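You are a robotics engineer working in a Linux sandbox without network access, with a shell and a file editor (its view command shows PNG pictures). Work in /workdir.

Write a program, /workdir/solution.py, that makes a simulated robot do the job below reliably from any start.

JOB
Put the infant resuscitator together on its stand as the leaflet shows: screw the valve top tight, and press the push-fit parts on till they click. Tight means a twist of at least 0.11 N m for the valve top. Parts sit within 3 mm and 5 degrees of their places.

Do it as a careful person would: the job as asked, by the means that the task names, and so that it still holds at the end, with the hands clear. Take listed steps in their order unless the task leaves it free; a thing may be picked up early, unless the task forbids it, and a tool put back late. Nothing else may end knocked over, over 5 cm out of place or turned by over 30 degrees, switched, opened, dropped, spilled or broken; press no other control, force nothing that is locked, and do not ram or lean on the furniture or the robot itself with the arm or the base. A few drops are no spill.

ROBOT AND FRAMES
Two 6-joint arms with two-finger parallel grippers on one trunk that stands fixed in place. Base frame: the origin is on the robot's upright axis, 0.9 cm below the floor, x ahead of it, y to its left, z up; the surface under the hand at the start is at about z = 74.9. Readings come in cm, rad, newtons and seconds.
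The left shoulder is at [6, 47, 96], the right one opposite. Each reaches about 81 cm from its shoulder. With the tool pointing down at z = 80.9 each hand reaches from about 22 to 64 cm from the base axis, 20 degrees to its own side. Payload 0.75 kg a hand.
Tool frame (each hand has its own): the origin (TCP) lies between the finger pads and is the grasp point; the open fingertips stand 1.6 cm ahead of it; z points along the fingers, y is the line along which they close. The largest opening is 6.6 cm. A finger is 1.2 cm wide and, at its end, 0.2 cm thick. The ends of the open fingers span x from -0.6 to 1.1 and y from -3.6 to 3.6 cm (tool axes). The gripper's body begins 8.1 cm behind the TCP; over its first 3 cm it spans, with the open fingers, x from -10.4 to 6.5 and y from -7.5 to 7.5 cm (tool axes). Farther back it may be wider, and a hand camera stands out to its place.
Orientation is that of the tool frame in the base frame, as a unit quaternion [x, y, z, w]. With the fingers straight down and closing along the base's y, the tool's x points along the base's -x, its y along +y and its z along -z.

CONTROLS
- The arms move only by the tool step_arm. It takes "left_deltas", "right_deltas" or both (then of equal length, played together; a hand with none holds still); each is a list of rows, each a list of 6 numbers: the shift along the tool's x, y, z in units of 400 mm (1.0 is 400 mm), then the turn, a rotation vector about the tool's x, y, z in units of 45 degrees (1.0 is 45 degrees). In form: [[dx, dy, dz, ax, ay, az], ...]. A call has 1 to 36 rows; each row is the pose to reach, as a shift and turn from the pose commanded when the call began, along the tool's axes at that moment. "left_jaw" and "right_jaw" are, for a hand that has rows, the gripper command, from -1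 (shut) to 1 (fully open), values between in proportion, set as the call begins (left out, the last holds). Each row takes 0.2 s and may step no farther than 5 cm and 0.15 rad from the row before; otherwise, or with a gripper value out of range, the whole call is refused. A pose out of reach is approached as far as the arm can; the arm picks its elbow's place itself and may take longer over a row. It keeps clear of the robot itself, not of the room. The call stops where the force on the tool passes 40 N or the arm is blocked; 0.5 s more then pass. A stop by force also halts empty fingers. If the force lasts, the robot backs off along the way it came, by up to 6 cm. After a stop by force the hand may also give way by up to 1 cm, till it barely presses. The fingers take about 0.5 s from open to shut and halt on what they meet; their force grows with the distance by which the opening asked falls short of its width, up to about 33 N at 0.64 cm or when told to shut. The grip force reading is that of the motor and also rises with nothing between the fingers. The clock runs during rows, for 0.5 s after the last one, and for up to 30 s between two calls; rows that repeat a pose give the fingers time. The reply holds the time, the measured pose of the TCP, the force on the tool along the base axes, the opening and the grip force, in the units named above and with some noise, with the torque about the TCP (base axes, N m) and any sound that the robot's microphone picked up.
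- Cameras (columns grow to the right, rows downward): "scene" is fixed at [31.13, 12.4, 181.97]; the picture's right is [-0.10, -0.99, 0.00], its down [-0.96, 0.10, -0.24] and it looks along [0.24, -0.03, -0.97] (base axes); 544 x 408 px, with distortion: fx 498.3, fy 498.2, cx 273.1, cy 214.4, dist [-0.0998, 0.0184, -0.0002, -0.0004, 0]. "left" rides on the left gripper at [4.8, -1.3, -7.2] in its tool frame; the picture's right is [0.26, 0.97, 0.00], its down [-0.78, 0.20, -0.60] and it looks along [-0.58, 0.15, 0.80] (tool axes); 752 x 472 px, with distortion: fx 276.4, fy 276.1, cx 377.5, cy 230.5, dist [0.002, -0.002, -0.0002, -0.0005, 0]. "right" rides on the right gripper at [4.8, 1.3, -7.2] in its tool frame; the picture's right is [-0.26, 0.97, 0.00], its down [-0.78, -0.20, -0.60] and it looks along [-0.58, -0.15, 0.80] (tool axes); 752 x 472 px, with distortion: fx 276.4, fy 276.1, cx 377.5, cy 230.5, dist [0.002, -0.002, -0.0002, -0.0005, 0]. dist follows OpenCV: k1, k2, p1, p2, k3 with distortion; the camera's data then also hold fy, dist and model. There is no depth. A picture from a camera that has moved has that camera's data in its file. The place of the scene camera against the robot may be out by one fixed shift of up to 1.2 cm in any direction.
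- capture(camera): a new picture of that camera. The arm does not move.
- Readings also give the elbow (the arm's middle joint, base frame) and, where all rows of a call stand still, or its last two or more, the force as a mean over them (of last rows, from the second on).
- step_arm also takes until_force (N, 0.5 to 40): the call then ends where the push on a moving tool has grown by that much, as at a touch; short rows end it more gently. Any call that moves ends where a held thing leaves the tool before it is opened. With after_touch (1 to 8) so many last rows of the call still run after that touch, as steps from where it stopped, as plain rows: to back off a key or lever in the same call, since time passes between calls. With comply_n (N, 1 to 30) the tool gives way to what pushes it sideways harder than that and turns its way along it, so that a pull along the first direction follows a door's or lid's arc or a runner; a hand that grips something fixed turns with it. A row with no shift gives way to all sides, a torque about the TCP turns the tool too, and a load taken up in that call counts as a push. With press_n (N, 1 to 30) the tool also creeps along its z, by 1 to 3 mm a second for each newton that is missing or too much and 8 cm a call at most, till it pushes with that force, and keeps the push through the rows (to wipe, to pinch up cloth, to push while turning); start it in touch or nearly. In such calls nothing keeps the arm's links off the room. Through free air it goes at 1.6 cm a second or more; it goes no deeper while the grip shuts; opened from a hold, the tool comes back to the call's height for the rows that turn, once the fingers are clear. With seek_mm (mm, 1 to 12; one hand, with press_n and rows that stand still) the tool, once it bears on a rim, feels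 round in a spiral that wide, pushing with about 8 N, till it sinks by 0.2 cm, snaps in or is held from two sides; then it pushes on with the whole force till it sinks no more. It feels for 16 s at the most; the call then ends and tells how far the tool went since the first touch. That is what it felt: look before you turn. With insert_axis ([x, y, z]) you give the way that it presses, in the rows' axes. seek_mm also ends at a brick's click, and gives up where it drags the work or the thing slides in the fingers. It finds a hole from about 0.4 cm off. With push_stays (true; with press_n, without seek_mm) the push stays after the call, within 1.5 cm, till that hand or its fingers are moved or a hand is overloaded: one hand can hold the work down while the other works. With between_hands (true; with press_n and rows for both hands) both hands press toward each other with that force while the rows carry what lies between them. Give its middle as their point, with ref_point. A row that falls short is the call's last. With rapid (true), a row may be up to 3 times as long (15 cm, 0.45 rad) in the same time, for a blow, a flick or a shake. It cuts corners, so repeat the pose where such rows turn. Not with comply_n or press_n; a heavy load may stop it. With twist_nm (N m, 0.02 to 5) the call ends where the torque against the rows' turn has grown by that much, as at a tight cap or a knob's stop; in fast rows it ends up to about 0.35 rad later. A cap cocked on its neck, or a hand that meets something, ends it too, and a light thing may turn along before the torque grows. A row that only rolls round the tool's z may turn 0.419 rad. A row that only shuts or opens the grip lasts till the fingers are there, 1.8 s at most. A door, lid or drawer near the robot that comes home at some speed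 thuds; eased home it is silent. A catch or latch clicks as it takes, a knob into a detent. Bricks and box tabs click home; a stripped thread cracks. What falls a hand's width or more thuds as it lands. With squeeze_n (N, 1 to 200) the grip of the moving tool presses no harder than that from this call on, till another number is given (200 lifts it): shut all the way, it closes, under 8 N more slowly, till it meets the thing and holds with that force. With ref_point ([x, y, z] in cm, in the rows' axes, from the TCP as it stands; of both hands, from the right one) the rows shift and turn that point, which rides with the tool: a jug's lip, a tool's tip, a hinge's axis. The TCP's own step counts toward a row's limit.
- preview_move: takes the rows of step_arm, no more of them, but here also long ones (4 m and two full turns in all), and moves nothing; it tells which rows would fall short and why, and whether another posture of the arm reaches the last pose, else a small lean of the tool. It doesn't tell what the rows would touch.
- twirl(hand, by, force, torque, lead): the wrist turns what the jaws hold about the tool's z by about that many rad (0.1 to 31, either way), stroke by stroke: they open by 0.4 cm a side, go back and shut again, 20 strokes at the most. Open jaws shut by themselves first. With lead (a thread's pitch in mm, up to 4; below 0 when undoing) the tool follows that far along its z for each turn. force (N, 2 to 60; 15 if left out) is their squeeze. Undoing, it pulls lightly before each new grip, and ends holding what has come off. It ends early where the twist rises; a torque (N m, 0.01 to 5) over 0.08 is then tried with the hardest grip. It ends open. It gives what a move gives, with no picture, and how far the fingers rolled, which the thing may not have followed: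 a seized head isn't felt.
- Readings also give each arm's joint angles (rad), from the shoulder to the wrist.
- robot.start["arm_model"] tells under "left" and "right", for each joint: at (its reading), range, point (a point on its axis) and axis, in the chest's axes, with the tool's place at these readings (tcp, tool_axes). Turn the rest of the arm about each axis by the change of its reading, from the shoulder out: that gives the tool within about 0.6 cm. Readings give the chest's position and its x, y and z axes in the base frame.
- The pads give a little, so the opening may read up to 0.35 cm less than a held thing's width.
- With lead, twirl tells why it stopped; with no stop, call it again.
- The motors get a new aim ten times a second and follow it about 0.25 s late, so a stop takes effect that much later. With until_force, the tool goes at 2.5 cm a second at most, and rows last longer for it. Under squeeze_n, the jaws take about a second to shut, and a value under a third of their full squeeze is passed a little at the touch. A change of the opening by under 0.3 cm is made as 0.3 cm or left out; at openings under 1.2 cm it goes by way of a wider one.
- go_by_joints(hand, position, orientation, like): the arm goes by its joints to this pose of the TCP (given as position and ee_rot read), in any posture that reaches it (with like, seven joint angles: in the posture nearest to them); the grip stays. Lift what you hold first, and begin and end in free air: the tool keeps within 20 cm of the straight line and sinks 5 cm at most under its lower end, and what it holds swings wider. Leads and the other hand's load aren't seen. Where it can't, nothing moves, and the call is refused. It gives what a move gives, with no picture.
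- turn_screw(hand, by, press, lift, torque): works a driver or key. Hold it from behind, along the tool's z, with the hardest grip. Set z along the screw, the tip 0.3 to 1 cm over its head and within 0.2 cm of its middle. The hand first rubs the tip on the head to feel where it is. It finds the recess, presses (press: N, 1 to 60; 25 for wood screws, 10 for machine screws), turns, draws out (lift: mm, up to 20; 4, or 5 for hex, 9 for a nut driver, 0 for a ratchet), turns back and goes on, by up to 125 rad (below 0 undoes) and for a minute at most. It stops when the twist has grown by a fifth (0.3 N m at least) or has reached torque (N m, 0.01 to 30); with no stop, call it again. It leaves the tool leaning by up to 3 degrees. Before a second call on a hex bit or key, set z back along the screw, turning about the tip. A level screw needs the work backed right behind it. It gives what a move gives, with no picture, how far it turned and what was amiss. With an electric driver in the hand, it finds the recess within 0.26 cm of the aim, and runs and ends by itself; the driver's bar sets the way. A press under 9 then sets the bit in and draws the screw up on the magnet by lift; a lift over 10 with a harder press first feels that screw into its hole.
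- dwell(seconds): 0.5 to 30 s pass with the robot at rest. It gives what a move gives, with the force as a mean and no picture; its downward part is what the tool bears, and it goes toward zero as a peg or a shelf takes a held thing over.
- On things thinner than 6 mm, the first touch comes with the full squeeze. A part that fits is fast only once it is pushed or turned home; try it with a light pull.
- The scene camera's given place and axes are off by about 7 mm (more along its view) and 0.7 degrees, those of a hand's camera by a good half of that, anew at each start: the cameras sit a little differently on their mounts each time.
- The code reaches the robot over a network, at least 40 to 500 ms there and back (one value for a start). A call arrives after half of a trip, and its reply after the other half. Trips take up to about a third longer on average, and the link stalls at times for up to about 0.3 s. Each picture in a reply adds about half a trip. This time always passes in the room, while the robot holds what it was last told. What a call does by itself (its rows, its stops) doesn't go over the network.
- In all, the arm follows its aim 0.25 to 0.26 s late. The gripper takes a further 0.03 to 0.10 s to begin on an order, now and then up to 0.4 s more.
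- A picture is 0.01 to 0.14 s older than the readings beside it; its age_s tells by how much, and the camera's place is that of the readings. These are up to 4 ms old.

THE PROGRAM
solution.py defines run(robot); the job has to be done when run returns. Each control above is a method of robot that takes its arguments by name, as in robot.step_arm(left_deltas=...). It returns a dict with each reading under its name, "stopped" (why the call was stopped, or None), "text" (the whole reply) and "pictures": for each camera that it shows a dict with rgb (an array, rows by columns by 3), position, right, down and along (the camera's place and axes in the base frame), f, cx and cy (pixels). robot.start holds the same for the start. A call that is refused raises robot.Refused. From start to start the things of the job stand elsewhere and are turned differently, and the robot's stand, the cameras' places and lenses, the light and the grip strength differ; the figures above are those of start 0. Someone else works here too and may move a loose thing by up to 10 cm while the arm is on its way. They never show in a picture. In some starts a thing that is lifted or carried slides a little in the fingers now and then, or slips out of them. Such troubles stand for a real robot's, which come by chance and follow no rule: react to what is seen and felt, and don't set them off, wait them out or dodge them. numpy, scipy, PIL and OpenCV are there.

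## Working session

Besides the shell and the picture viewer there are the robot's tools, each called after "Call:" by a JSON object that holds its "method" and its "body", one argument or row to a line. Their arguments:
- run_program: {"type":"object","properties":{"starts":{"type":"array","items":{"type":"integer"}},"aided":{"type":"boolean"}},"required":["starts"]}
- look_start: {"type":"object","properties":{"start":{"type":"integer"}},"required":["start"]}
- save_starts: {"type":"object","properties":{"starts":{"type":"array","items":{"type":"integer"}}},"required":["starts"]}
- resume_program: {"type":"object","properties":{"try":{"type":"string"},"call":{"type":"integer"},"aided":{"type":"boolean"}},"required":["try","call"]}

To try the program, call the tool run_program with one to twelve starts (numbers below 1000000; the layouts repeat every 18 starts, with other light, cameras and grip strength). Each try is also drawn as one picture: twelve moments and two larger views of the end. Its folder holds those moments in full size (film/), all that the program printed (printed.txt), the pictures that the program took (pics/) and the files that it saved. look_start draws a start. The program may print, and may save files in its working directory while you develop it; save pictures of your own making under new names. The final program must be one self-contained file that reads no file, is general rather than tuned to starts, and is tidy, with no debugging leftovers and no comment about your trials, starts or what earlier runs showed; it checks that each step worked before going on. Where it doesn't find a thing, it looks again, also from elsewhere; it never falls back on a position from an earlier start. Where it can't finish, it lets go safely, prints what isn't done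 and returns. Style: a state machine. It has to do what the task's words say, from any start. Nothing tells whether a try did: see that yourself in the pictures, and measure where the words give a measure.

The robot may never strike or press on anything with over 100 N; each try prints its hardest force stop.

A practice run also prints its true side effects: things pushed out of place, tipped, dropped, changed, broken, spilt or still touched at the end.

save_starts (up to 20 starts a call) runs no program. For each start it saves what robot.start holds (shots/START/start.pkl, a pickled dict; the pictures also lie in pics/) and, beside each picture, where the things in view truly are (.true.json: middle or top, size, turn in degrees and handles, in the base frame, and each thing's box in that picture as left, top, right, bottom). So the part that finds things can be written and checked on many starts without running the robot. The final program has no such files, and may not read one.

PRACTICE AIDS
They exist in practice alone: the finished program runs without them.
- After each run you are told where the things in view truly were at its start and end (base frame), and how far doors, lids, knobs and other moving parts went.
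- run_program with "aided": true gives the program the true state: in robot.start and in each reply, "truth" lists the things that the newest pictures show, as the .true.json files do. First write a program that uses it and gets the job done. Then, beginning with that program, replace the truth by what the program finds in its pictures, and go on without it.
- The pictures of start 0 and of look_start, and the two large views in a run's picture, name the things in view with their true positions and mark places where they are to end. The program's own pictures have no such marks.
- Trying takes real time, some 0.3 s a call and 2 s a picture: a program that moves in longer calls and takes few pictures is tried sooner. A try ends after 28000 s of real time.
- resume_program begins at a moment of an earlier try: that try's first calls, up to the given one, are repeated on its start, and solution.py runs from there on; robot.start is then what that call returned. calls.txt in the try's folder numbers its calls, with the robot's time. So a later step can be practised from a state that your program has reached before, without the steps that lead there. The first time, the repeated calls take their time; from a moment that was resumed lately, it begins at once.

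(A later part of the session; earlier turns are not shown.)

```bash
cd /workdir && cat src/c_arm.py src/d_estimate.py
```

```text
# ---------------------------------------------------------------------------------------------
# The arms
# ---------------------------------------------------------------------------------------------

OPEN = 6.6
STIFFNESS = np.array([80, 280, 250, 90, 140, 12]) * 100.0        # of the joints, N cm a rad
FRICTION = np.array([2, 12.5, 7, 3.5, 3, 1.5]) / 1000           # by how much a moving joint trails its aim
LEVERS = np.array([55, 50, 35, 15, 22, 8])                       # about how far each joint swings the gripper, cm a rad
# Cuts through a finger: z, least x, most x, inner y, outer y at the least x and at the most x.
FINGER = [(1.6, -0.224, 0.746, 0.0, 0.165, 0.165), (-2.5, -1.683, 1.562, 0.398, 1.6, 1.979),
          (-3.6, -2.1, 2.0, 0.5, 2.0, 2.9), (-4.8, -2.5, 2.2, 0.6, 2.4, 3.1), (-6.5, -2.6, 2.0, 0.8, 2.6, 2.6),
          (-9.0, -2.6, 2.2, 0.8, 3.0, 3.0)]


def finger_piece(cuts, gap, side, margin=0.0):
    corners = [(x, side * (y + gap / 2), z) for z, x0, x1, inner, outer0, outer1 in cuts
               for x, y in ((x0, inner), (x1, inner), (x0, outer0), (x1, outer1))]
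    return Hull(corners, margin)


class Trouble(Exception):
    """A step did not work."""


class Hopeless(Trouble):
    """Trying again would not help."""


class Arm:
    """One arm: its geometry, its last readings and its motion.

    Joint angles are those of the right arm; the left one's are mirrored to match.  The motors are
    aimed past the wanted angles by the lag that friction and weight were last seen to cause.
    """

    def __init__(self, link, side):
        self.link, self.side = link, side
        self.mirror = np.array([-1, 1, 1, -1, 1, -1]) if side == "left" else np.ones(6)
        model = link.reply["arm_model"][side]
        shoulder, elbow, wrist = np.array(model["point"])[[1, 3, 5]]
        self.shoulder = shoulder + link.reply["chest position"]
        self.upper, self.fore, self.hand = norm(elbow - shoulder), norm(wrist - elbow), norm(model["tcp"] - wrist)
        self.q = self.canonical(model["at"])
        self.crook = wrap(np.arctan2((elbow - shoulder) @ spin(Z, self.q[0])[:3, 0], (elbow - shoulder)[2]) - self.q[1])
        self.low, self.high = np.delete(model["range"], 2, 0).T + [[0.15], [-0.15]]
        self.low[2] = self.crook + 0.22
        self.aim, self.way = self.q.copy(), np.zeros(6)
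        self.trim, self.friction, self.urge = np.zeros(6), FRICTION.copy(), np.zeros(6)
        self.gap, self.grip_force = link.reply[side + "_finger_gap"], 0.0

    def canonical(self, angles):
        return np.delete(angles, 2) * self.mirror

    def read(self, reply):
        """Takes in a reply; the position is given more finely than the angles and refines them."""
        q = self.canonical(reply[self.side + "_joint angles"])
        rates = self.rates(q)[:3]
        miss = reply[self.side + "_position"] - self.fk(q)[:3, 3]
        q += (rates.T @ np.linalg.solve(rates @ rates.T + 400 * np.eye(3), miss)).clip(-6e-4, 6e-4)
        self.q, self.way = q, (self.way + (q - self.q) / 0.002).clip(-1, 1)
        self.gap, self.grip_force = reply[self.side + "_finger_gap"], reply[self.side + "_grasp_force"]

    def links(self, q):
        """The frame after each joint, and the tool's."""
        q = np.moveaxis(q, -1, 0)
        return list(itertools.accumulate([
            shift(*self.shoulder) @ spin(Z, q[0]),
            spin(Y, q[1] + self.crook),
            shift(z=self.upper) @ spin(Y, q[2] - self.crook - np.pi / 2),
            shift(x=self.fore) @ spin(X, q[3]),
            spin(Y, q[4]),
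            spin(X, q[5]),
            shift(x=self.hand) @ LYING], np.matmul))

    def fk(self, q):
        return self.links(q)[-1]

    def rates(self, q, point=None):
        """How each joint shifts a point that rides with the tool (else the TCP), and turns the tool."""
        links = np.array(self.links(q))
        axes = links[np.arange(6), :3, [Z, Y, Y, X, Y, X]]
        point = links[-1, :3, 3] if point is None else point
        return np.hstack([np.cross(axes, point - links[:6, :3, 3]), axes]).T

    def ik(self, pose, like):
        """Joint angles for tool poses, with the wrist flipped the way that is nearer to like."""
        x, y, z = np.moveaxis(pose[..., :3, 3] - self.hand * pose[..., :3, 2] - self.shoulder, -1, 0)
        span = x * x + y * y + z * z
        bend = np.arccos(((span - self.upper ** 2 - self.fore ** 2) / (2 * self.upper * self.fore)).clip(-1, 1))
        rise = np.arctan2(self.fore * np.sin(bend), self.upper + self.fore * np.cos(bend))
        waist, upper = np.arctan2(y, x), np.arctan2(np.hypot(x, y), z) - rise
        w = spin(Y, np.pi / 2 - upper - bend) @ spin(Z, -waist) @ pose @ LYING.T
        q = np.stack([waist, upper - self.crook, bend + self.crook, np.arctan2(w[..., 1, 0], -w[..., 2, 0]),
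                      np.arccos(w[..., 0, 0].clip(-1, 1)), np.arctan2(w[..., 0, 1], w[..., 0, 2])], -1)
        flipped = wrap(q * [1, 1, 1, 1, -1, 1] + np.pi * np.array([0, 0, 0, 1, 0, 1]))
        return np.where(norm(flipped - like, axis=-1, keepdims=True) < norm(q - like, axis=-1, keepdims=True),
                        flipped, q)

    def anchor(self):
        """Makes the pose that rows count from a known one, by going to where the tool is."""
        pose = self.fk(self.q)
        aim = self.q.copy()
        self.link.call("go_by_joints", hand=self.side, position=pose[:3, 3].tolist(),
                       orientation=Rotation.from_matrix(pose[:3, :3]).as_quat().tolist(),
                       like=np.insert(aim * self.mirror, 2, 0).tolist())
        self.aim = aim

    def drive(self, aims, jaw=None, **options):
        """Aims the motors at each of these joint angles in turn; returns why it was stopped, if it was."""
        if jaw is not None:
            options[self.side + "_jaw"] = float(np.clip(2 * jaw / OPEN - 1, -1, 1))
        steps = []
        for a, b in zip([self.aim, *aims], aims):
            step = between(self.fk(a), self.fk(b))
            steps += list(np.linspace(a, b, int(max(norm(step[:3]) / 4.8, norm(step[3:]) / 0.144)) + 2)[1:])
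        for part in np.array_split(np.array(steps), (len(steps) + 35) // 36):
            start = self.fk(self.aim)
            rows = [(between(start, pose) / np.repeat([40, np.pi / 4], 3)).tolist() for pose in self.fk(part)]
            reply = self.link.call("step_arm", **{self.side + "_deltas": rows}, **options)
            stopped = reply["stopped"] or ("out of reach" if "out of reach" in reply["text"] else None)
            if stopped:
                self.aim = self.q.copy()
                return stopped
            self.aim = part[-1].copy()
        return None

    def glide(self, aim, rows=3):
        return self.drive(np.linspace(self.aim, aim, rows + 1)[1:])

    def sag(self, q):
        """By how much the motors must be aimed off to stand at q, friction aside."""
        forearm = np.sin(q[1] + q[2])
        return self.trim - np.array([0, 0.0115 * np.sin(q[1] + self.crook) + 0.011 * forearm, 0.011 * forearm, 0, 0.001, 0])

    def follow(self, path, pace=1.0, free=True, **options):
        """Moves along a path of joint angles, easing in and out; in free air the miss trims the aim."""
        path = np.vstack([self.q, path])
        steps = np.abs(np.diff(path, axis=0))
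        rows = np.maximum(steps @ LEVERS / 4.2, steps.sum(1) / 0.135) / pace
        count = int(1.25 * rows.sum()) + 2
        speed = np.minimum(np.minimum(np.arange(count) + 1, count - np.arange(count)), max(0.2 * count, 1))
        along = np.cumsum(speed) / speed.sum() * rows.sum()
        aims, last = [], self.q
        for q in np.stack([np.interp(along, np.r_[0, rows.cumsum()], joint) for joint in path.T], 1):
            moving = np.abs(q - last) > 0.25 * FRICTION
            self.urge = np.where(moving, np.sign(q - last), self.urge)
            last = np.where(moving, q, last)
            aims.append(q + self.sag(q) + self.urge * self.friction)
        stopped = self.drive(aims + aims[-1:], **options)
        if stopped:
            raise Trouble(f"the {self.side} arm was stopped: {stopped}")
        if free:
            miss = (path[-1] - self.q).clip(-0.01, 0.01)
            self.trim = (self.trim + 0.3 * miss).clip(-0.025, 0.025)
            self.friction += 0.15 * miss * self.urge * (np.abs(path[-1] - path[-2]) > 0.008)
            self.friction = self.friction.clip(0.4 * FRICTION, 1.8 * FRICTION)

    def set_jaw(self, opening, squeeze=200.0):
        stopped = self.drive([self.aim] * (5 if squeeze >= 30 else 12), jaw=opening, squeeze_n=squeeze)
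        if stopped:
            self.drive([self.aim] * 8, jaw=opening, squeeze_n=squeeze)


class Link:
    """The calls to the robot; keeps both arms' readings up to date and notes what is heard."""

    def __init__(self, robot):
        self.robot, self.reply, self.heard = robot, robot.start, ""
        self.arms = [Arm(self, "left"), Arm(self, "right")]

    def call(self, name, **arguments):
        try:
            self.reply = getattr(self.robot, name)(**arguments)
        except self.robot.Refused as refusal:
            raise Trouble(f"{name} was refused: {refusal}") from refusal
        self.heard += str(self.reply.get("heard", ""))
        for arm in self.arms:
            arm.read(self.reply)
        return self.reply

    def picture(self, camera):
        return self.robot.capture(camera=camera)["pictures"][camera]


# ---------------------------------------------------------------------------------------------
# Where things truly are: one least-squares estimate over the arms' errors and the things' poses
# ---------------------------------------------------------------------------------------------

PLAY = np.array([1.2, 1.5, 1.5, 2.0, 2.0, 3.0]) / 1000         # what is left unexplained of a joint's angle


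class Unknown:
    """Six numbers that are being estimated."""

    def __init__(self):
        self.value = np.zeros(6)


def locate(chain):
    """The pose at the end of a chain of links, and how each unknown on the way moves it."""
    pose, effects = np.eye(4), []
    for link in chain:
        pose = link.carry(pose, effects)
    return pose, effects


@dataclass
class Offset:
    """A link that is known but for a small change between its two halves."""
    before: np.ndarray
    unknown: Unknown
    after: np.ndarray

    def carry(self, pose, effects):
        pose = pose @ self.before
        moved = pose @ change(self.unknown.value)
        pose[:3, 3] = moved[:3, 3]
        effects.append((self.unknown, adjoint(pose)))
        return moved @ self.after


@dataclass
class Posture:
    """The link from the base to a tool: the angles read, plus unknown errors, each times a factor."""
    arm: Arm
    q: np.ndarray
    errors: list

    def error(self):
        return sum(unknown.value * factor for unknown, factor in self.errors)

    def carry(self, pose, effects):
        q = self.q + self.error()
        rates = self.arm.rates(q, np.zeros(3))
        effects += [(unknown, rates * factor) for unknown, factor in self.errors]
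        return pose @ self.arm.fk(q)


@dataclass
class Sighting:
    """A thing seen from a camera: root @ (change from pose) should equal target."""
    camera: tuple
    thing: tuple
    pose: np.ndarray
    root: np.ndarray
    target: np.ndarray


class Estimate:
    """Solves for all unknowns from the latest sightings; older ones are folded into a Gaussian prior."""
    KEPT = 24

    def __init__(self):
        self.slots, self.current, self.sightings = {}, {}, []
        self.info, self.pull, self.covariance = np.zeros((0, 0)), np.zeros(0), np.zeros((0, 0))

    def new(self, owner, spread, carry_over=0.0):
        """A fresh unknown, which takes the place of the owner's last one and may take after it."""
        unknown, size = Unknown(), len(self.pull)
        self.slots[unknown] = slice(size, size + 6)
        self.info, self.pull = np.pad(self.info, (0, 6)), np.pad(self.pull, (0, 6))
        follows = np.zeros((6, size))
        if carry_over:
            follows[:, self.slots[self.current[owner]]] = carry_over * np.eye(6)
            unknown.value = carry_over * self.current[owner].value
        variance = np.square(spread) * (1 - carry_over ** 2)
        rows = np.hstack([-follows, np.eye(6)])
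        self.info += rows.T / variance @ rows
        shared = follows @ self.covariance
        self.covariance = np.block([[self.covariance, shared.T], [shared, shared @ follows.T + np.diag(variance)]])
        self.current[owner] = unknown
        return unknown

    def relative(self, camera, thing):
        """A thing's pose in a camera's frame, and how all unknowns change it, in the thing's axes."""
        (eye, moves_eye), (pose, moves_thing) = locate(camera), locate(thing)
        rates = np.zeros((6, len(self.pull)))
        for sign, effects in ((-1, moves_eye), (1, moves_thing)):
            for unknown, effect in effects:
                rates[:, self.slots[unknown]] += sign * effect
        return inv(eye) @ pose, adjoint(inv(pose)) @ rates

    def equations(self, sightings):
        values = np.concatenate([unknown.value for unknown in self.slots])
        rows, right = [], []
        for sighting in sightings:
            pose, rates = self.relative(sighting.camera, sighting.thing)
            miss = sighting.target - sighting.root @ between(sighting.pose, pose)
            trust = 1.0 if sighting is self.fresh else (1 + miss @ miss / 16) ** -0.5
            rows.append(trust * sighting.root @ rates)
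            right.append(trust * miss + rows[-1] @ values)
        rows = np.vstack(rows)
        return self.info + rows.T @ rows, self.pull + rows.T @ np.concatenate(right)

    def add(self, sighting):
        self.sightings.append(sighting)
        for self.fresh in (sighting, None):
            info, pull = self.equations(self.sightings)
            values = np.linalg.solve(info, pull)
            for unknown, slot in self.slots.items():
                unknown.value = values[slot]
        self.covariance = np.linalg.inv(info)

    def tidy(self):
        """Folds old sightings into the prior and drops the unknowns that nothing refers to any more."""
        if len(self.sightings) <= self.KEPT:
            return
        self.info, self.pull = self.equations(self.sightings[:-self.KEPT])
        self.sightings = self.sightings[-self.KEPT:]
        used = set(self.current.values())
        for sighting in self.sightings:
            used.update(unknown for unknown, _ in locate(sighting.camera)[1] + locate(sighting.thing)[1])
        keep = np.repeat([unknown in used for unknown in self.slots], 6)
        passed_on = np.linalg.solve(self.info[~keep][:, ~keep], self.info[~keep][:, keep]).T
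        self.pull = self.pull[keep] - passed_on @ self.pull[~keep]
        self.info = self.info[keep][:, keep] - passed_on @ self.info[~keep][:, keep]
        self.covariance = self.covariance[keep][:, keep]
        alive = [unknown for unknown in self.slots if unknown in used]
        self.slots = {unknown: slice(6 * i, 6 * i + 6) for i, unknown in enumerate(alive)}


class Thing:
    """Something with an estimated pose on a parent: the table, a tool or another thing."""

    def __init__(self, estimate, kind, parent, pose, spread):
        self.estimate, self.kind = estimate, kind
        self.settle(parent, pose, spread)

    def settle(self, parent, pose, spread):
        """Takes it to be at this pose on the parent, give or take the spread along the parent's axes."""
        pivot = shift(*put(pose, self.kind.centre if self.kind else np.zeros(3)))
        self.parent, self.link = parent, Offset(pivot, self.estimate.new(self, spread), inv(pivot) @ pose)

    def loosen(self, spread, parent=None):
        """It may have moved by about so much, and may now ride on something else."""
        parent = parent or self.parent
        self.settle(parent, self.pose_on(parent), spread)

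    def chain(self):
        return (self.parent.chain() if self.parent else ()) + (self.link,)

    @property
    def pose(self):
        return locate(self.chain())[0]

    @property
    def centre(self):
        return put(self.pose, self.kind.centre)

    def pose_on(self, other):
        return inv(other.pose) @ self.pose


class Tool:
    """An arm's true tool frame: the joints have fixed offsets, flex under weight, backlash and play."""

    def __init__(self, estimate, arm):
        self.estimate, self.arm = estimate, arm
        self.offsets = estimate.new((arm.side, "offsets"), [0.015, 0.015, 0.015, 0.035, 0.035, 0.035])
        self.flex = estimate.new((arm.side, "flex"), np.full(6, 0.005))
        self.backlash = estimate.new((arm.side, "backlash"), np.full(6, 0.0015))
        self.play, self.play_at = estimate.new(self, PLAY), arm.q

    def posture(self, q):
        weight = -self.arm.rates(q, put(self.arm.fk(q), [-2, 0, -11]))[2] / [1, 40, 30, 9, 9, 2]
        return Posture(self.arm, q, [(self.offsets, 1), (self.flex, weight), (self.backlash, self.arm.way),
                                     (self.play, self.nearness(q))])

    def nearness(self, q):
        return np.exp(-np.abs(q - self.play_at).max() / 0.3)

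    def renew_play(self):
        if np.abs(self.arm.q - self.play_at).max() > 0.0015:
            self.play = self.estimate.new(self, PLAY, 0.93 * self.nearness(self.arm.q))
            self.play_at = self.arm.q

    def chain(self):
        return (self.posture(self.arm.q),)

    @property
    def pose(self):
        return locate(self.chain())[0]

    @property
    def q(self):
        return self.arm.q + self.posture(self.arm.q).error()

    def as_read(self, q):
        """What the joints will read when they truly stand at q."""
        return q - self.posture(q - self.offsets.value).error()
```

```bash
cd /workdir && cat src/e_vision.py
```

```text
# ---------------------------------------------------------------------------------------------
# Fitting a known shape to the edges in a picture
# ---------------------------------------------------------------------------------------------

DIRECTIONS = 12


def camera_pose(data):
    pose = shift(*data["position"])
    pose[:3, :3] = Rotation.from_matrix(np.array([data["right"], data["down"], data["along"]]).T).as_matrix()
    return pose


def direction(normals):
    return np.rint(np.arctan2(normals[..., 1], normals[..., 0]) / np.pi * DIRECTIONS).astype(int) % DIRECTIONS


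def blurred(layer, width):
    return cv2.GaussianBlur(layer, (0, 0), width)


def sample(layer, pixels):
    return cv2.remap(layer, pixels.astype(np.float32), None, cv2.INTER_LINEAR)


def tint(rgb):
    """Colours as the logarithms of red over green, of blue over green and of the brightness."""
    logs = np.log(np.clip(rgb, 0, None) + 8.0)
    return np.stack([logs[..., 0] - logs[..., 1], logs[..., 2] - logs[..., 1], logs.max(-1)], -1)


def white_of(rgb):
    """The tint that a camera gives the table and the other pale things in the room."""
    red, blue, light = tints = tint(rgb[::4, ::4]).reshape(-1, 3).T
    return np.median(tints[:, (light > np.median(light) - 0.2) & (np.abs(red) < 0.22) & (np.abs(blue + 0.1) < 0.28)], 1)


def likeness(tints, ranges):
    """1 for tints within the ranges, and ever less for those outside."""
    return np.exp(-np.square((tints - np.clip(tints, *np.transpose(ranges))) / [0.12, 0.12, 0.4]).sum(-1))


class Picture:
    """One picture, with its lens, the chain of links that led to its camera, and the arms as they stood."""

    def __init__(self, data, camera, white):
        self.data, self.camera, self.chain, self.white, self.arms = data, camera, camera.chain(), white, []
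        self.rgb = np.asarray(data["rgb"], np.float32)
        self.f = data["f"]
        self.size = np.array(self.rgb.shape[1::-1])
        self.edge_maps = None

    @property
    def pose(self):
        return locate(self.chain)[0]

    def pixels(self, points):
        """Where points, given in the camera's frame, show."""
        k1, k2, p1, p2, _ = self.data["dist"]
        depth = np.maximum(points[..., 2], 0.01)
        x, y = points[..., 0] / depth, points[..., 1] / depth
        rr = np.minimum(x * x + y * y, 3.0)
        gain = 1 + k1 * rr + k2 * rr * rr + 2 * np.clip(p1 * y + p2 * x, -0.01, 0.01)
        return np.stack([self.f * (x * gain + p2 * rr) + self.data["cx"],
                         self.data["fy"] * (y * gain + p1 * rr) + self.data["cy"]], -1)

    def inside(self, pixels):
        return ((pixels > 4) & (pixels < self.size - 5)).all(-1)

    def shows(self, points, screens):
        """Which of the points, given in the camera's frame, are in the picture and not behind a screen."""
        keep = self.inside(self.pixels(points))
        for solids, eye in screens:
            keep[keep] = visible(put(eye, points[keep]), eye[:3, 3], solids)
        return keep

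    def colours(self, pixels):
        return cv2.remap(self.rgb, pixels.astype(np.float32), None, cv2.INTER_CUBIC, borderMode=cv2.BORDER_REPLICATE)

    def tints(self, pixels):
        return tint(self.colours(pixels)) - self.white

    def has_colour(self, kind, pose, screens):
        """How well the picture has a thing's colour where it would show."""
        points = kind.skins[0][::len(kind.skins[0]) // 300 + 1]
        points = put(pose, points[visible(points, inv(pose)[:3, 3], kind.solids)])
        pixels = self.pixels(points[self.shows(points, screens)])
        if len(pixels) < 3:
            return 0.0
        return likeness(np.median(self.tints(pixels[None])[0], 0), kind.colour)

    def edges_across(self, pixels, normals, reach):
        """Along each pixel's normal: the offsets of the edges there, and how much each is to be believed."""
        offsets = np.arange(-reach - 1, reach + 1.01, 0.5)
        spots = pixels[:, None] + offsets[:, None] * normals[:, None]
        sideways = normals[:, None, ::-1] * [-1.2, 1.2]
        line = sum(self.colours(spots + k * sideways) for k in (-1, 0, 1)) / 3
        slope = 12 * norm(line[:, 2:] - line[:, :-2], axis=2) / np.sqrt(line[:, 1:-1].mean(2).clip(0) + 30)
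        left, middle, right = slope[:, :-2], slope[:, 1:-1], slope[:, 2:]
        peak = (middle > left) & (middle >= right)
        strength = middle * peak
        belief = strength ** 2 / (strength ** 2 + 100) * (0.4 + 0.6 * strength / (strength.max(1)[:, None] + 1e-6))
        return offsets[2:-2] + 0.25 * peak * (right - left) / np.maximum(2 * middle - left - right, 1e-6), belief

    def edges_by_direction(self):
        """For each of a few directions, how much of an edge each pixel has across it, from 0 to 255."""
        if self.edge_maps is None:
            smooth = blurred(self.rgb, 0.8)
            gain = 1.5 / np.sqrt(smooth.mean(2, keepdims=True) + 30)
            gx, gy = cv2.Sobel(smooth, -1, 1, 0) * gain, cv2.Sobel(smooth, -1, 0, 1) * gain
            xx, xy, yy = (gx * gx).sum(2), (gx * gy).sum(2), (gy * gy).sum(2)
            total = xx + yy + 1e-6
            strength = 255 * np.sqrt(total) / (np.sqrt(total) + 6)
            shares = (0.5 + (np.cos(t) * (xx - yy) / 2 + np.sin(t) * xy) / total
                      for t in np.linspace(0, 2 * np.pi, DIRECTIONS, endpoint=False, dtype=np.float32))
            self.edge_maps = np.array([(cv2.pow(share, 5) * strength).astype(np.uint8) for share in shares])
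        return self.edge_maps


class Outline:
    """The edges of a shape as a picture should show them, if the shape has this pose in the camera's frame.

    Screens are whatever else may hide it: pairs of solids and the camera's pose in their frame.
    """

    def __init__(self, picture, kind, pose, screens=(), spacing=2.0):
        self.picture, self.pose = picture, pose
        eye = inv(pose)[:3, 3]
        step = spacing * norm(eye - kind.centre) / picture.f
        points, ways, rim = (np.concatenate(a) for a in zip(*(solid.edges(eye, step) for solid in kind.solids)))
        keep = visible(points, eye, kind.solids)
        whole = keep.sum()
        keep[keep] = picture.shows(put(pose, points[keep]), screens)
        self.share = keep.sum() / max(whole, 1)
        self.points, rim = points[keep], rim[keep]
        self.pixels = picture.pixels(put(pose, self.points))
        self.normals = unit(picture.pixels(put(pose, self.points + 0.01 * ways[keep])) - self.pixels)[:, ::-1] * [1, -1]
        i, j = cKDTree(self.pixels).query_pairs(2.6, output_type="ndarray").T
        beside = np.abs(((self.pixels[i] - self.pixels[j]) * self.normals[i]).sum(1)) > 0.45
        beside &= np.abs((self.normals[i] * self.normals[j]).sum(1)) > 0.9
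        crowded = np.isin(np.arange(len(rim)), np.r_[i[beside], j[beside]])
        self.weights = np.where(crowded, np.where(rim, 0.4, 0.025), np.where(rim, 1.0, 0.5))
        self.enough = self.weights.sum() > 6

    def rates(self):
        """How far each point moves across its edge, in pixels, as the pose changes."""
        moved = [self.picture.pixels(put(self.pose @ change(1e-4 * six), self.points)) for six in np.eye(6)]
        return ((np.array(moved) - self.pixels) * self.normals).sum(2).T * 1e4

    def slide(self, reach):
        """How well the outline lies on edges for each shift in the picture of up to reach pixels."""
        side = 2 * reach + 1
        score = np.zeros((side, side), np.float32)
        if not self.enough:
            return score
        maps = self.picture.edges_by_direction()
        pixels = np.rint(self.pixels).astype(int)
        low, high = pixels.min(0) - reach, pixels.max(0) + reach + 1
        first, last = low.clip(0), np.minimum(high, self.picture.size)
        maps = np.pad(maps[:, first[1]:last[1], first[0]:last[0]],
                      [(0, 0)] + [(first[k] - low[k], high[k] - last[k]) for k in (1, 0)])
        for (x, y), way, weight in zip(pixels - low - reach, direction(self.normals), self.weights.astype(np.float32)):
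            score += weight * maps[way, y:y + side, x:x + side]
        return score / (255 * float(self.weights.sum()))


@dataclass
class Fit:
    """A pose in the camera's frame, the share of its edges that were found, and the equations they give."""
    pose: np.ndarray
    quality: float = 0.0
    share: float = 0.0
    info: np.ndarray = None
    pull: np.ndarray = None

    @property
    def seen(self):
        return self.quality > 0.45


def swung(picture, kind, pose, pixels):
    """The pose, swung round the camera so that the thing shows so many pixels farther on."""
    centre = put(pose, kind.centre)
    moved = centre + np.r_[pixels, 0] * centre[2] / picture.f
    return change(np.r_[0, 0, 0, np.cross(unit(centre), unit(moved))]) @ pose


def snap(picture, kind, pose, expected, doubt, screens, widths=(2.5, 1.5, 1.0, 0.7)):
    """Draws a pose onto the nearest edges, in ever narrower bands; doubt is the covariance of the expected pose."""
    prior = np.linalg.inv(doubt)
    for width in widths:
        outline = Outline(picture, kind, pose, screens)
        if not outline.enough:
            return Fit(pose, share=outline.share)
        offsets, belief = picture.edges_across(outline.pixels, outline.normals, np.ceil(2 * width + 1))
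        rates, step, rows = outline.rates(), np.zeros(6), np.arange(len(offsets))
        weights = outline.weights / outline.weights.sum()
        worth = min(outline.weights.sum() / 3, 24) / (0.5 * width) ** 2
        astray = between(expected, pose)
        for _ in range(5):
            misses = offsets - (rates @ step)[:, None]
            likely = belief * np.exp(-0.5 * (misses / width) ** 2)
            best = likely.argmax(1)
            found = weights * likely[rows, best]
            info, pull = worth * (rates.T * found) @ rates, worth * (rates.T * found) @ misses[rows, best]
            more = np.linalg.solve(info + prior / width ** 2, pull - prior / width ** 2 @ (astray + step))
            step += more
        pose = pose @ change(step)
    colour = picture.has_colour(kind, pose, screens) if kind.colour else 1.0
    return Fit(pose, colour * found.sum(), outline.share, info, pull - info @ more)


def track(picture, kind, expected, doubt, screens):
    """The best fit near an expected pose, searching as widely as the doubt about it asks for."""
    outline = Outline(picture, kind, expected, screens, 3.0)
    if not outline.enough:
        return Fit(expected, share=outline.share)
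    rates = outline.rates()
    blur = np.sqrt(((rates @ doubt) * rates).sum(1).max())
    fits = [snap(picture, kind, expected, expected, doubt, screens, (2.5, 1.5, 1.0, 0.7) if blur > 1.2 else (1.2, 0.7))]
    if not kind.round and doubt[5, 5] > 0.03 ** 2:
        turns = fits[0].pose @ spin(Z, np.arange(-1, 1.01, 0.1) * min(3 * np.sqrt(doubt[5, 5]), 0.6))
        start = max(turns, key=lambda pose: Outline(picture, kind, pose, screens, 4.0).slide(1).max())
        fits.append(snap(picture, kind, start, expected, doubt, screens, (4.0, 2.5, 1.5, 1.0, 0.7)))
    if blur > 1.5:
        reach = int(min(3 * blur + 1, 70))
        y, x = np.mgrid[-reach:reach + 1, -reach:reach + 1]
        score = blurred(outline.slide(reach), 0.8) * (1 - 0.15 * (x * x + y * y) / reach ** 2)
        for _ in range(3):
            best = np.unravel_index(score.argmax(), score.shape)
            start = swung(picture, kind, expected, [x[best], y[best]])
            fits.append(snap(picture, kind, start, expected, doubt, screens, (4.0, 2.5, 1.5, 1.0, 0.7)))
            score[np.hypot(x - x[best], y - y[best]) < 5] = 0
            if max(fit.quality for fit in fits) > 0.6:
                break
    return max((fit for fit in fits if fit.share > 0.6 * outline.share), key=lambda fit: fit.quality,
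               default=Fit(expected, share=outline.share))


def as_sighting(fit, picture, kind, chain):
    """A fit's equations, weakened by what soft edges and small faults of the shape leave in doubt."""
    radius = kind.solids[0].size
    sight = kind.centre - inv(fit.pose)[:3, 3]
    depth = sight * np.hypot(max(0.25, norm(sight) / 60) * norm(sight) / picture.f, kind.rough) / radius
    floor = np.diag([kind.rough ** 2] * 3 + [(kind.rough / kind.size) ** 2] * 3)
    floor[:3, :3] += np.outer(depth, depth)
    about = adjoint(shift(*kind.centre))
    weaken = np.linalg.inv(np.eye(6) + fit.info @ about @ floor @ about.T)
    root = np.linalg.cholesky(weaken @ fit.info + 1e-4 * np.eye(6))
    return Sighting(picture.chain, chain, fit.pose, root.T, np.linalg.solve(root, weaken @ fit.pull))
```

```bash
cd /workdir && cat src/f_world.py
```

```text
# ---------------------------------------------------------------------------------------------
# The robot's picture of its surroundings
# ---------------------------------------------------------------------------------------------

FIXED = 1e-3
GRIPPER_BODY = [block((-2.7, 2.7), (-7.5, 7.5), (-12.5, -8.5), 0.2), block((-12, -3), (-2.6, 2.6), (-15, -10), 0.2),
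                block((-3, 3), (-3.5, 3.5), (-22, -12.5), 0.2)]
UPPER_ARM, FOREARM = [block((-8, 3), (-4, 4), (0, 33))], [block((-3, 32), (-4, 4), (-3.5, 3.5))]
AROUND = unit([v for v in itertools.product((-1, 0, 1), repeat=3) if any(v)])


@functools.lru_cache(64)
def fingers(gap, margin):
    return [finger_piece(FINGER[a:b], gap, side, margin) for side in (-1, 1) for a, b in ((0, 2), (1, 5), (4, 6))]


class Fingertip(Hull):
    """The end of a finger; only its silhouette short of the cut is a true edge."""

    def edges(self, eye, step):
        points, ways, rim = super().edges(eye, step)
        keep = rim & (points[:, 2] > FINGER[1][0] + 0.1)
        return points[keep], ways[keep], rim[keep]


class World:
    """The table, the things on it and the hands, as far as the pictures have shown them."""

    def __init__(self, link):
        self.link, self.estimate = link, Estimate()
        self.hands = [Hand(self, arm) for arm in link.arms]
        pictures = link.reply["pictures"]
        self.cameras = {"scene": Thing(self.estimate, None, None, camera_pose(pictures["scene"]), [1.0] * 3 + [0.01] * 3)}
        for hand in self.hands:
            mount = inv(hand.arm.fk(hand.arm.q)) @ camera_pose(pictures[hand.side])
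            self.cameras[hand.side] = Thing(self.estimate, None, hand, mount, [0.35, 0.3, 0.45] + [0.004] * 3)
        self.whites = {name: white_of(pictures[name]["rgb"]) for name in self.cameras}
        self.table = Thing(self.estimate, None, None, shift(z=74.0), [FIXED, FIXED, 1.2, 5e-4, 5e-4, 1e-4])
        self.things, self.furniture = {}, []
        self.false_leads = collections.defaultdict(list)     # where a close look did not bear a kind out
        self.edge = np.eye(4)   # a frame on the table's front edge, with x pointing inward

    @property
    def everything(self):
        return [*self.things.values(), *self.furniture]

    def near(self, point, distance, *but):
        return [thing for thing in self.things.values() if thing not in but and norm(thing.centre - point) < distance]

    def inland(self, spots):
        """How far places are from the table's front edge."""
        return (spots[..., :2] - self.edge[:2, 3]) @ self.edge[:2, 0]

    def floor(self, spots):
        """The height of the table, a tray or the stand's plate at these places."""
        height = np.zeros(np.shape(spots)[:-1])
        for thing in self.everything:
            if thing.kind in (TRAY, STAND):
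                *half, top = thing.kind.solids[thing.kind is STAND].corners.max(0)
                on_it = (np.abs((spots[..., :2] - thing.pose[:2, 3]) @ thing.pose[:2, :2]) < half).all(-1)
                height = np.where(on_it, top, height)
        return self.table.pose[2, 3] + height

    def free_spots(self, hand, room):
        """Places to set something down with that much room round it, the handiest first."""
        spots = np.stack(grid(np.arange(20.0, 70, 3), np.arange(-60.0, 61, 3)), 1)
        spots = np.c_[spots, self.floor(spots)]
        cloud = [put(thing.pose, np.vstack(thing.kind.skins[thing.kind is TRAY:]))[:, :2]
                 for thing in self.everything if thing.parent is not hand]
        free = np.minimum(cKDTree(np.vstack(cloud)).query(spots[:, :2])[0], self.inland(spots) - 4)
        cost = (np.abs(norm((spots - hand.arm.shoulder)[:, :2], axis=1) - 52) + 0.2 * norm(spots - hand.pose[:3, 3], axis=1)
                + 10 * (room - free).clip(0) - 10 * (spots[:, 2] - self.table.pose[2, 3]))
        return spots[cost.argsort()]

    def look(self, camera):
        self.estimate.tidy()
        for hand in self.hands:
            hand.renew_play()
        picture = Picture(self.link.picture(camera), self.cameras[camera], self.whites[camera])
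        for hand in self.hands:
            links = np.linalg.inv(hand.arm.links(hand.q)) @ picture.pose
            if hand.side == camera:
                picture.arms.append((fingers(hand.arm.gap, 0.09), links[6]))
            else:
                picture.arms += [(fingers(hand.arm.gap, 0.2) + GRIPPER_BODY, links[6]),
                                 (UPPER_ARM, links[1]), (FOREARM, links[2])]
        return picture

    def screens(self, picture, but=None):
        """All that may hide a thing in this picture."""
        eye = picture.pose
        return picture.arms + [(thing.kind.solids, inv(thing.pose) @ eye) for thing in self.everything
                               if thing is not but and thing.kind is not TRAY]

    def expect(self, picture, thing):
        """A thing's pose in a picture's camera frame, and the covariance of that."""
        pose, rates = self.estimate.relative(picture.chain, thing.chain())
        return pose, rates @ self.estimate.covariance @ rates.T + np.diag([0.03 ** 2] * 3 + [0.002 ** 2] * 3)

    def measure(self, picture, thing, strict=False):
        """Fits a thing to a picture; if it is there, the estimate takes that in."""
        shape = thing.kind
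        if thing.parent in self.hands and shape.grip.soft:
            arm = thing.parent.arm
            shape = shape.squashed(thing.pose_on(thing.parent)[1, :3], arm.gap + 0.003 * arm.grip_force)
        fit = track(picture, shape, *self.expect(picture, thing), self.screens(picture, thing))
        if fit.quality > 0.58 and fit.share > 0.7 if strict else fit.seen:
            self.estimate.add(as_sighting(fit, picture, shape, thing.chain()))
        return fit

    def measure_above(self, picture, part):
        """Looks for a part that may have stuck on the way down to its seat; tells if it is there."""
        pose, doubt = self.expect(picture, part)
        screens = self.screens(picture, part)
        quality, rise = max((track(picture, part.kind, pose @ shift(z=rise), doubt, screens).quality, rise)
                            for rise in np.arange(0.5, part.kind.entry + 0.7, 0.5))
        if quality > 0.55:
            part.settle(part.parent, part.pose_on(part.parent) @ shift(z=rise), [0.2, 0.2, 0.3, 0.1, 0.1, 0.1])
        return quality > 0.55 and self.measure(picture, part).seen

    def measure_fingers(self, picture, hand):
        """Finds how a hand's camera sits, from the open fingers in its picture."""
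        tips = Kind("fingers", [Fingertip(finger_piece(FINGER[:2], hand.arm.gap, side).corners) for side in (-1, 1)])
        expected, doubt = self.expect(picture, hand)
        outline = Outline(picture, tips, expected, spacing=6.0)
        shifts = np.stack(grid(*[np.arange(-1.3, 1.31, 0.1)] * 3), 1)
        pixels = picture.pixels(put(expected, outline.points + shifts[:, None]))
        light, dark = (np.log(picture.colours(pixels + k * outline.normals).mean(2).clip(0) + 20) for k in (3, -3))
        start = expected @ shift(*shifts[np.sqrt(np.abs(light - dark)).mean(1).argmax()])
        fit = snap(picture, tips, start, expected, doubt, (), (4.0, 2.5, 1.5, 1.0, 0.7))
        if fit.quality > 0.7:
            self.estimate.add(as_sighting(fit, picture, tips, hand.chain()))
        return fit.quality > 0.7

    def let_fall(self, part):
        """Notes that a part which was let go just above the ground now rests on it."""
        rests, spot = np.concatenate(part.kind.rests), part.centre
        axes = slice(2 if part.kind.round else 0, 3)
        nearest = rests[(rests * part.pose)[:, :3, axes].sum((1, 2)).argmax()]
        self.note(part.kind, shift(*spot[:2], self.floor(spot)) @ nearest, 0.5)

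    def note(self, kind, pose, spread):
        """Notes that a thing rests on the table or in a tray, about so near this pose in the base frame."""
        upright = abs(pose[2, 2]) > 0.99
        spread = [spread, spread, 0.03 if upright else 0.1, 0.002, 0.002, FIXED if kind.round and upright else 0.15]
        pose = inv(self.table.pose) @ pose
        if kind in (TRAY, LEAFLET):
            self.furniture.append(Thing(self.estimate, kind, self.table, pose, spread))
            return self.furniture[-1]
        if kind in self.things:
            self.things[kind].settle(self.table, pose, spread)
        else:
            self.things[kind] = Thing(self.estimate, kind, self.table, pose, spread)
        return self.things[kind]

    def forget(self, *kinds):
        for thing in self.everything:
            if thing.kind in kinds:
                del self.estimate.current[thing]
                self.things.pop(thing.kind, None)
        self.furniture = [thing for thing in self.furniture if thing.kind not in kinds]


class Space:
    """What one hand has to keep clear of at this moment."""

    def __init__(self, hand, ignore=(), also=(), bare=None):
        world = hand.world
        self.hand, self.floor = hand, world.table.pose[2, 3]
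        things = [thing for thing in world.everything if thing not in ignore]
        self.load = [put(thing.pose_on(hand), thing.kind.skin[::9]) for thing in things if thing.parent is hand]
        cloud = [put(thing.pose, thing.kind.skin) for thing in things if thing.parent is not hand]
        cloud += [put(bare.pose, skin) for skin in bare.kind.skins[1:]] if bare else []
        for q, gap in [(hand.other.q, hand.other.arm.gap), *also]:
            centres, radii = hand.other.balls(q, gap)
            cloud.append((centres[:, None] + radii[:, None, None] * AROUND).reshape(-1, 3))
        self.cloud = cKDTree(np.vstack(cloud))

    def clearance(self, q, gap):
        centres, radii = self.hand.balls(q, gap, self.load)
        from_things = self.cloud.query(centres, distance_upper_bound=8)[0]
        from_trunk = np.maximum(centres[..., 0] - 17, centres[..., 2] - 88)
        return (np.minimum(np.minimum(from_things, from_trunk), centres[..., 2] - self.floor) - radii).min(-1)

    def cost(self, q, gap):
        """How awkward postures are; infinite for those out of reach or in collision."""
        arm = self.hand.arm
        room = np.minimum(q - arm.low, arm.high - q)
        able = room.min(-1) > 0
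        clear = np.full(able.shape, -1.0)
        clear[able] = self.clearance(q[able], gap)
        cost = (np.exp(-room.clip(0) / 0.25).sum(-1) + np.exp(-np.abs(q[..., 4]) / 0.25) + np.exp(-clear.clip(0) / 0.5)
                + 0.15 * np.abs(np.sin(q[..., 3])) + 0.03 * np.abs(q[..., 5]) + 0.05 * np.abs(q[..., 3]))
        return np.where(clear > 0, cost, np.inf)

    def postures(self, poses, gap, *on_the_way):
        """For each tool pose the better posture and its cost: the worst of it and of the poses on the way to it."""
        best, least = 0.0, np.full(len(poses), np.inf)
        for wrist in ([0, 0, 0, 0, 900, 0], [0, 0, 0, 0, -900, 0]):
            q = self.hand.arm.ik(poses, np.array(wrist))
            cost = np.where(np.abs(q[:, 3]) < 2.0, 0.0, np.inf)
            for others in (poses, *on_the_way):
                left = np.isfinite(cost)
                there = self.hand.arm.ik(others[left], q[left])
                swing = np.abs(there - q[left]).max(1)
                cost[left] = np.maximum(cost[left], self.cost(there, gap) + swing ** 2)
            best, least = np.where((cost < least)[:, None], q, best), np.minimum(cost, least)
        return best, least

    def from_above(self, poses, gap, rise):
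        return self.postures(poses, gap, shift(z=rise) @ poses, shift(z=rise / 2.5) @ poses)


class Hand(Tool):
    """Moves a tool to true poses, clear of what is known to be around."""

    def __init__(self, world, arm):
        super().__init__(world.estimate, arm)
        self.world, self.side = world, arm.side
        self.outward = 1 if arm.side == "left" else -1
        self.rest = np.array([0.0, -0.35, 1.95, 0.0, 1.3, 0.0])

    @property
    def other(self):
        return next(hand for hand in self.world.hands if hand is not self)

    def look(self):
        return self.world.look(self.side)

    def balls(self, q, gap, load=()):
        """Centres and radii of balls that cover the forearm, the gripper and its load, with a margin."""
        cuts = np.array(FINGER)[::-1]
        balls = [(x, y, -10.4, 3.0) for x in (-1, 1) for y in (-6, -3, 0, 3, 6)]
        balls += [(-5, 0, -12.5, 3.5), (-8.5, 0, -12.3, 4.6), (5.3, -1.4 * self.outward, -7.8, 2.2)]
        balls += [(0, 0, z, 4.8) for z in (-14, -17, -20)]
        for z in (1.35, 0.7, -0.2, -1.3, -2.7, -4.6, -6.8):
            x0, x1, inner, _, outer = (np.interp(z, cuts[:, 0], column) for column in cuts.T[1:])
            r = max((outer - inner) / 2, 0.22)
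            balls += [(x, side * (gap + inner + outer) / 2, z, r + 0.08 * (1.6 - z))
                      for x in np.linspace(x0 + r, x1 - r, 3) for side in (-1, 1)]
        balls = np.array(balls + [(*point, 0.4) for points in load for point in points])
        links = self.arm.links(q)
        forearm = np.outer(np.linspace(0, 25, 6), [1, 0, 0])
        centres = [points @ np.swapaxes(link[..., :3, :3], -1, -2) + link[..., None, :3, 3]
                   for points, link in ((balls[:, :3], links[6]), (forearm, links[2]))]
        return np.concatenate(centres, -2), np.r_[balls[:, 3], np.full(len(forearm), 5.5)]

    def travel(self, goal, pace=1.0, jaw=None):
        """Goes to a posture by the shortest of a few ways that is clear."""
        space, start = Space(self), self.q
        ups = []
        for q in (start, goal):
            inward = -spin(Z, q[0])[:3, 0]
            raised = [self.arm.ik(shift(*up * UP + back * inward) @ self.arm.fk(q), q)
                      for up, back in ((5, 2), (12, 6), (3, 12), (22, 14))]
            ups.append([[]] + [[via] for via in raised if ((via > self.arm.low) & (via < self.arm.high)).all()])
        folded = [np.r_[q[0], self.rest[1:]] for q in (start, goal)]
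        ways = [np.array([start, *a, *middle, *b, goal]) for a in ups[0] for b in ups[1] for middle in ([], folded)]
        ways.sort(key=lambda way: (np.abs(np.diff(way, axis=0)) @ LEVERS).sum())
        gaps = {self.arm.gap, self.arm.gap if jaw is None else jaw}
        for wanted in (1.5, 0.3):
            for way in ways:
                along = np.r_[0, (np.abs(np.diff(way, axis=0)) @ LEVERS).cumsum()]
                at = np.linspace(0, along[-1], int(along[-1] / 2) + 2)
                path = np.stack([np.interp(at, along, joint) for joint in way.T], 1)
                clear = np.min([space.clearance(path, gap) for gap in gaps], 0)
                needed = np.minimum(np.minimum(clear[0] + 0.03 * at, clear[-1] + 0.03 * at[::-1]) - 0.15, wanted)
                if (clear >= needed).all():
                    return self.arm.follow([self.as_read(q) for q in way[1:]], pace, jaw=jaw)
        raise Trouble(f"no clear way for the {self.side} arm")

    def park(self):
        if np.abs(self.q - self.rest).max() > 0.1:
            self.travel(self.rest)

    def line(self, pose, pace=0.3, **options):
        """Goes straight to a pose."""
        q, start = self.q, self.pose
        step = between(start, pose)
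        path = []
        for share in np.linspace(0, 1, int(norm(step * np.repeat([0.7, 10], 3))) + 2)[1:]:
            q = self.arm.ik(start @ change(share * step), q)
            if (q < self.arm.low - 0.12).any() or (q > self.arm.high + 0.07).any():
                raise Trouble(f"out of the {self.side} arm's reach")
            path.append(self.as_read(q))
        self.arm.follow(path, pace, **options)

    def withdraw(self):
        """Draws the open fingers off what they are round, by the easiest way that does not brush it."""
        angle = np.radians(np.arange(-90, 91, 15))
        far = np.array([[1.5], [3.0], [4.5]])
        poses = self.pose @ shift(far * np.sin(angle), 0, -far * np.cos(angle))
        q = self.arm.ik(poses, self.q)
        room = np.minimum(q - self.arm.low, self.arm.high - q).min(-1)
        cost = np.exp(-room / 0.05) + np.exp(-Space(self).clearance(q, self.arm.gap) / 0.3) + ((q - self.q) ** 2).max(-1)
        self.line(poses[-1, (cost.sum(0) + 0.5 * angle ** 2 - 0.15 * poses[-1, :, 2, 3]).argmin()])

    def correct(self, pose, point=TIP, tolerance=0.08, free=True):
        """Brings a point of the tool right above or below its place in a pose, mostly by the wrist."""
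        ease, behind = np.array([0.7, 0.3, 0.6, 4.0, 4.0, 0.0]), np.zeros(6)
        for _ in range(4):
            at = put(self.pose, point)
            miss = (put(pose, point) - at)[:2]
            if norm(miss) < tolerance:
                break
            rates = self.arm.rates(self.q, at)[:2] * ease
            q = self.arm.q + ease * (rates.T @ np.linalg.solve(rates @ rates.T + 50 * np.eye(2), miss))
            self.arm.follow([q + behind], 0.15, free)
            behind += 0.0 if free else 0.3 * (q - self.arm.q)

    def arrive(self, pose, point=TIP):
        """Goes to a pose close by, in as many steps as it takes for a point of the tool to be there."""
        self.line(shift(z=0.1) @ pose, 0.15)
        for _ in range(3):
            if abs(put(pose, point)[2] - put(self.pose, point)[2]) < 0.12:
                break
            self.line(pose, 0.15)
        self.correct(pose, point)

    def press(self, pose, point, most):
        """Pushes down toward a pose, ever harder, until something clicks; tells whether it did."""
        for force in [4, *np.arange(4, most, 3), most]:
            above = put(self.pose, point)[2] - put(pose, point)[2]
            if "snap" in self.arm.link.heard or above < -0.6:
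                break
            if self.arm.drive([self.bearing(shift(z=above) @ pose, -force * UP, point)] * 3):
                break
        dbg('press', force, put(self.pose, point) - put(pose, point), self.arm.link.reply[self.side + '_ft_force'])
        return "snap" in self.arm.link.heard

    def bearing(self, pose, force, point=TIP):
        """Where to aim the motors so that the tool stands at a pose and pushes with a force at a point of it."""
        q = self.as_read(self.arm.ik(pose, self.q))
        load = force @ self.arm.rates(q, put(self.arm.fk(q), point))[:3]
        return q + self.arm.sag(q) + self.arm.urge * self.arm.friction + load / STIFFNESS

    def relax(self):
        """Stops pushing, without moving."""
        self.arm.urge = np.zeros(6)
        self.arm.glide(self.bearing(self.pose, -1.5 * UP))

    def get_clear(self):
        """Lets go of whatever is between the fingers and goes to rest."""
        if Space(self).clearance(self.q, self.arm.gap) < 2:
            self.arm.set_jaw(min(self.arm.gap + 1.5, OPEN))
            self.withdraw()
        self.park()

    def view(self, point, distance=18.0, elevation=0.9, bearing=0.0, also=()):
        """Points the camera at a place: from about that far and high, and that much round from the arm's line."""
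        camera = self.world.cameras[self.side].pose_on(self)[:3, 3]
        far, high, round_by, ahead = grid([0, 3, 6, 10, 16, 24], [-0.45, -0.3, -0.15, 0, 0.15, 0.3],
                                          [-0.6, -0.3, 0, 0.3, 0.6], [0.25, 0.6, 0.85])
        ray = unit(np.stack([-np.sin(ahead), np.full(len(far), 0.15 * self.outward), np.cos(ahead)], 1))
        x, y, _ = point - self.arm.shoulder
        poses = (shift(*point) @ pointing(np.arctan2(y, x) + bearing + round_by, np.pi / 2 - elevation - high - ahead)
                 @ shift(*-(camera + ray * (distance + far)[:, None]).T))
        q, cost = Space(self, also=also).postures(poses, OPEN, shift(z=-1.5) @ poses)
        cost += 0.07 * far + 4 * high ** 2 + 0.8 * round_by ** 2
        if np.isinf(cost.min()):
            raise Trouble(f"the {self.side} camera cannot be brought to see {np.round(point)}")
        self.travel(q[cost.argmin()], jaw=OPEN)
```

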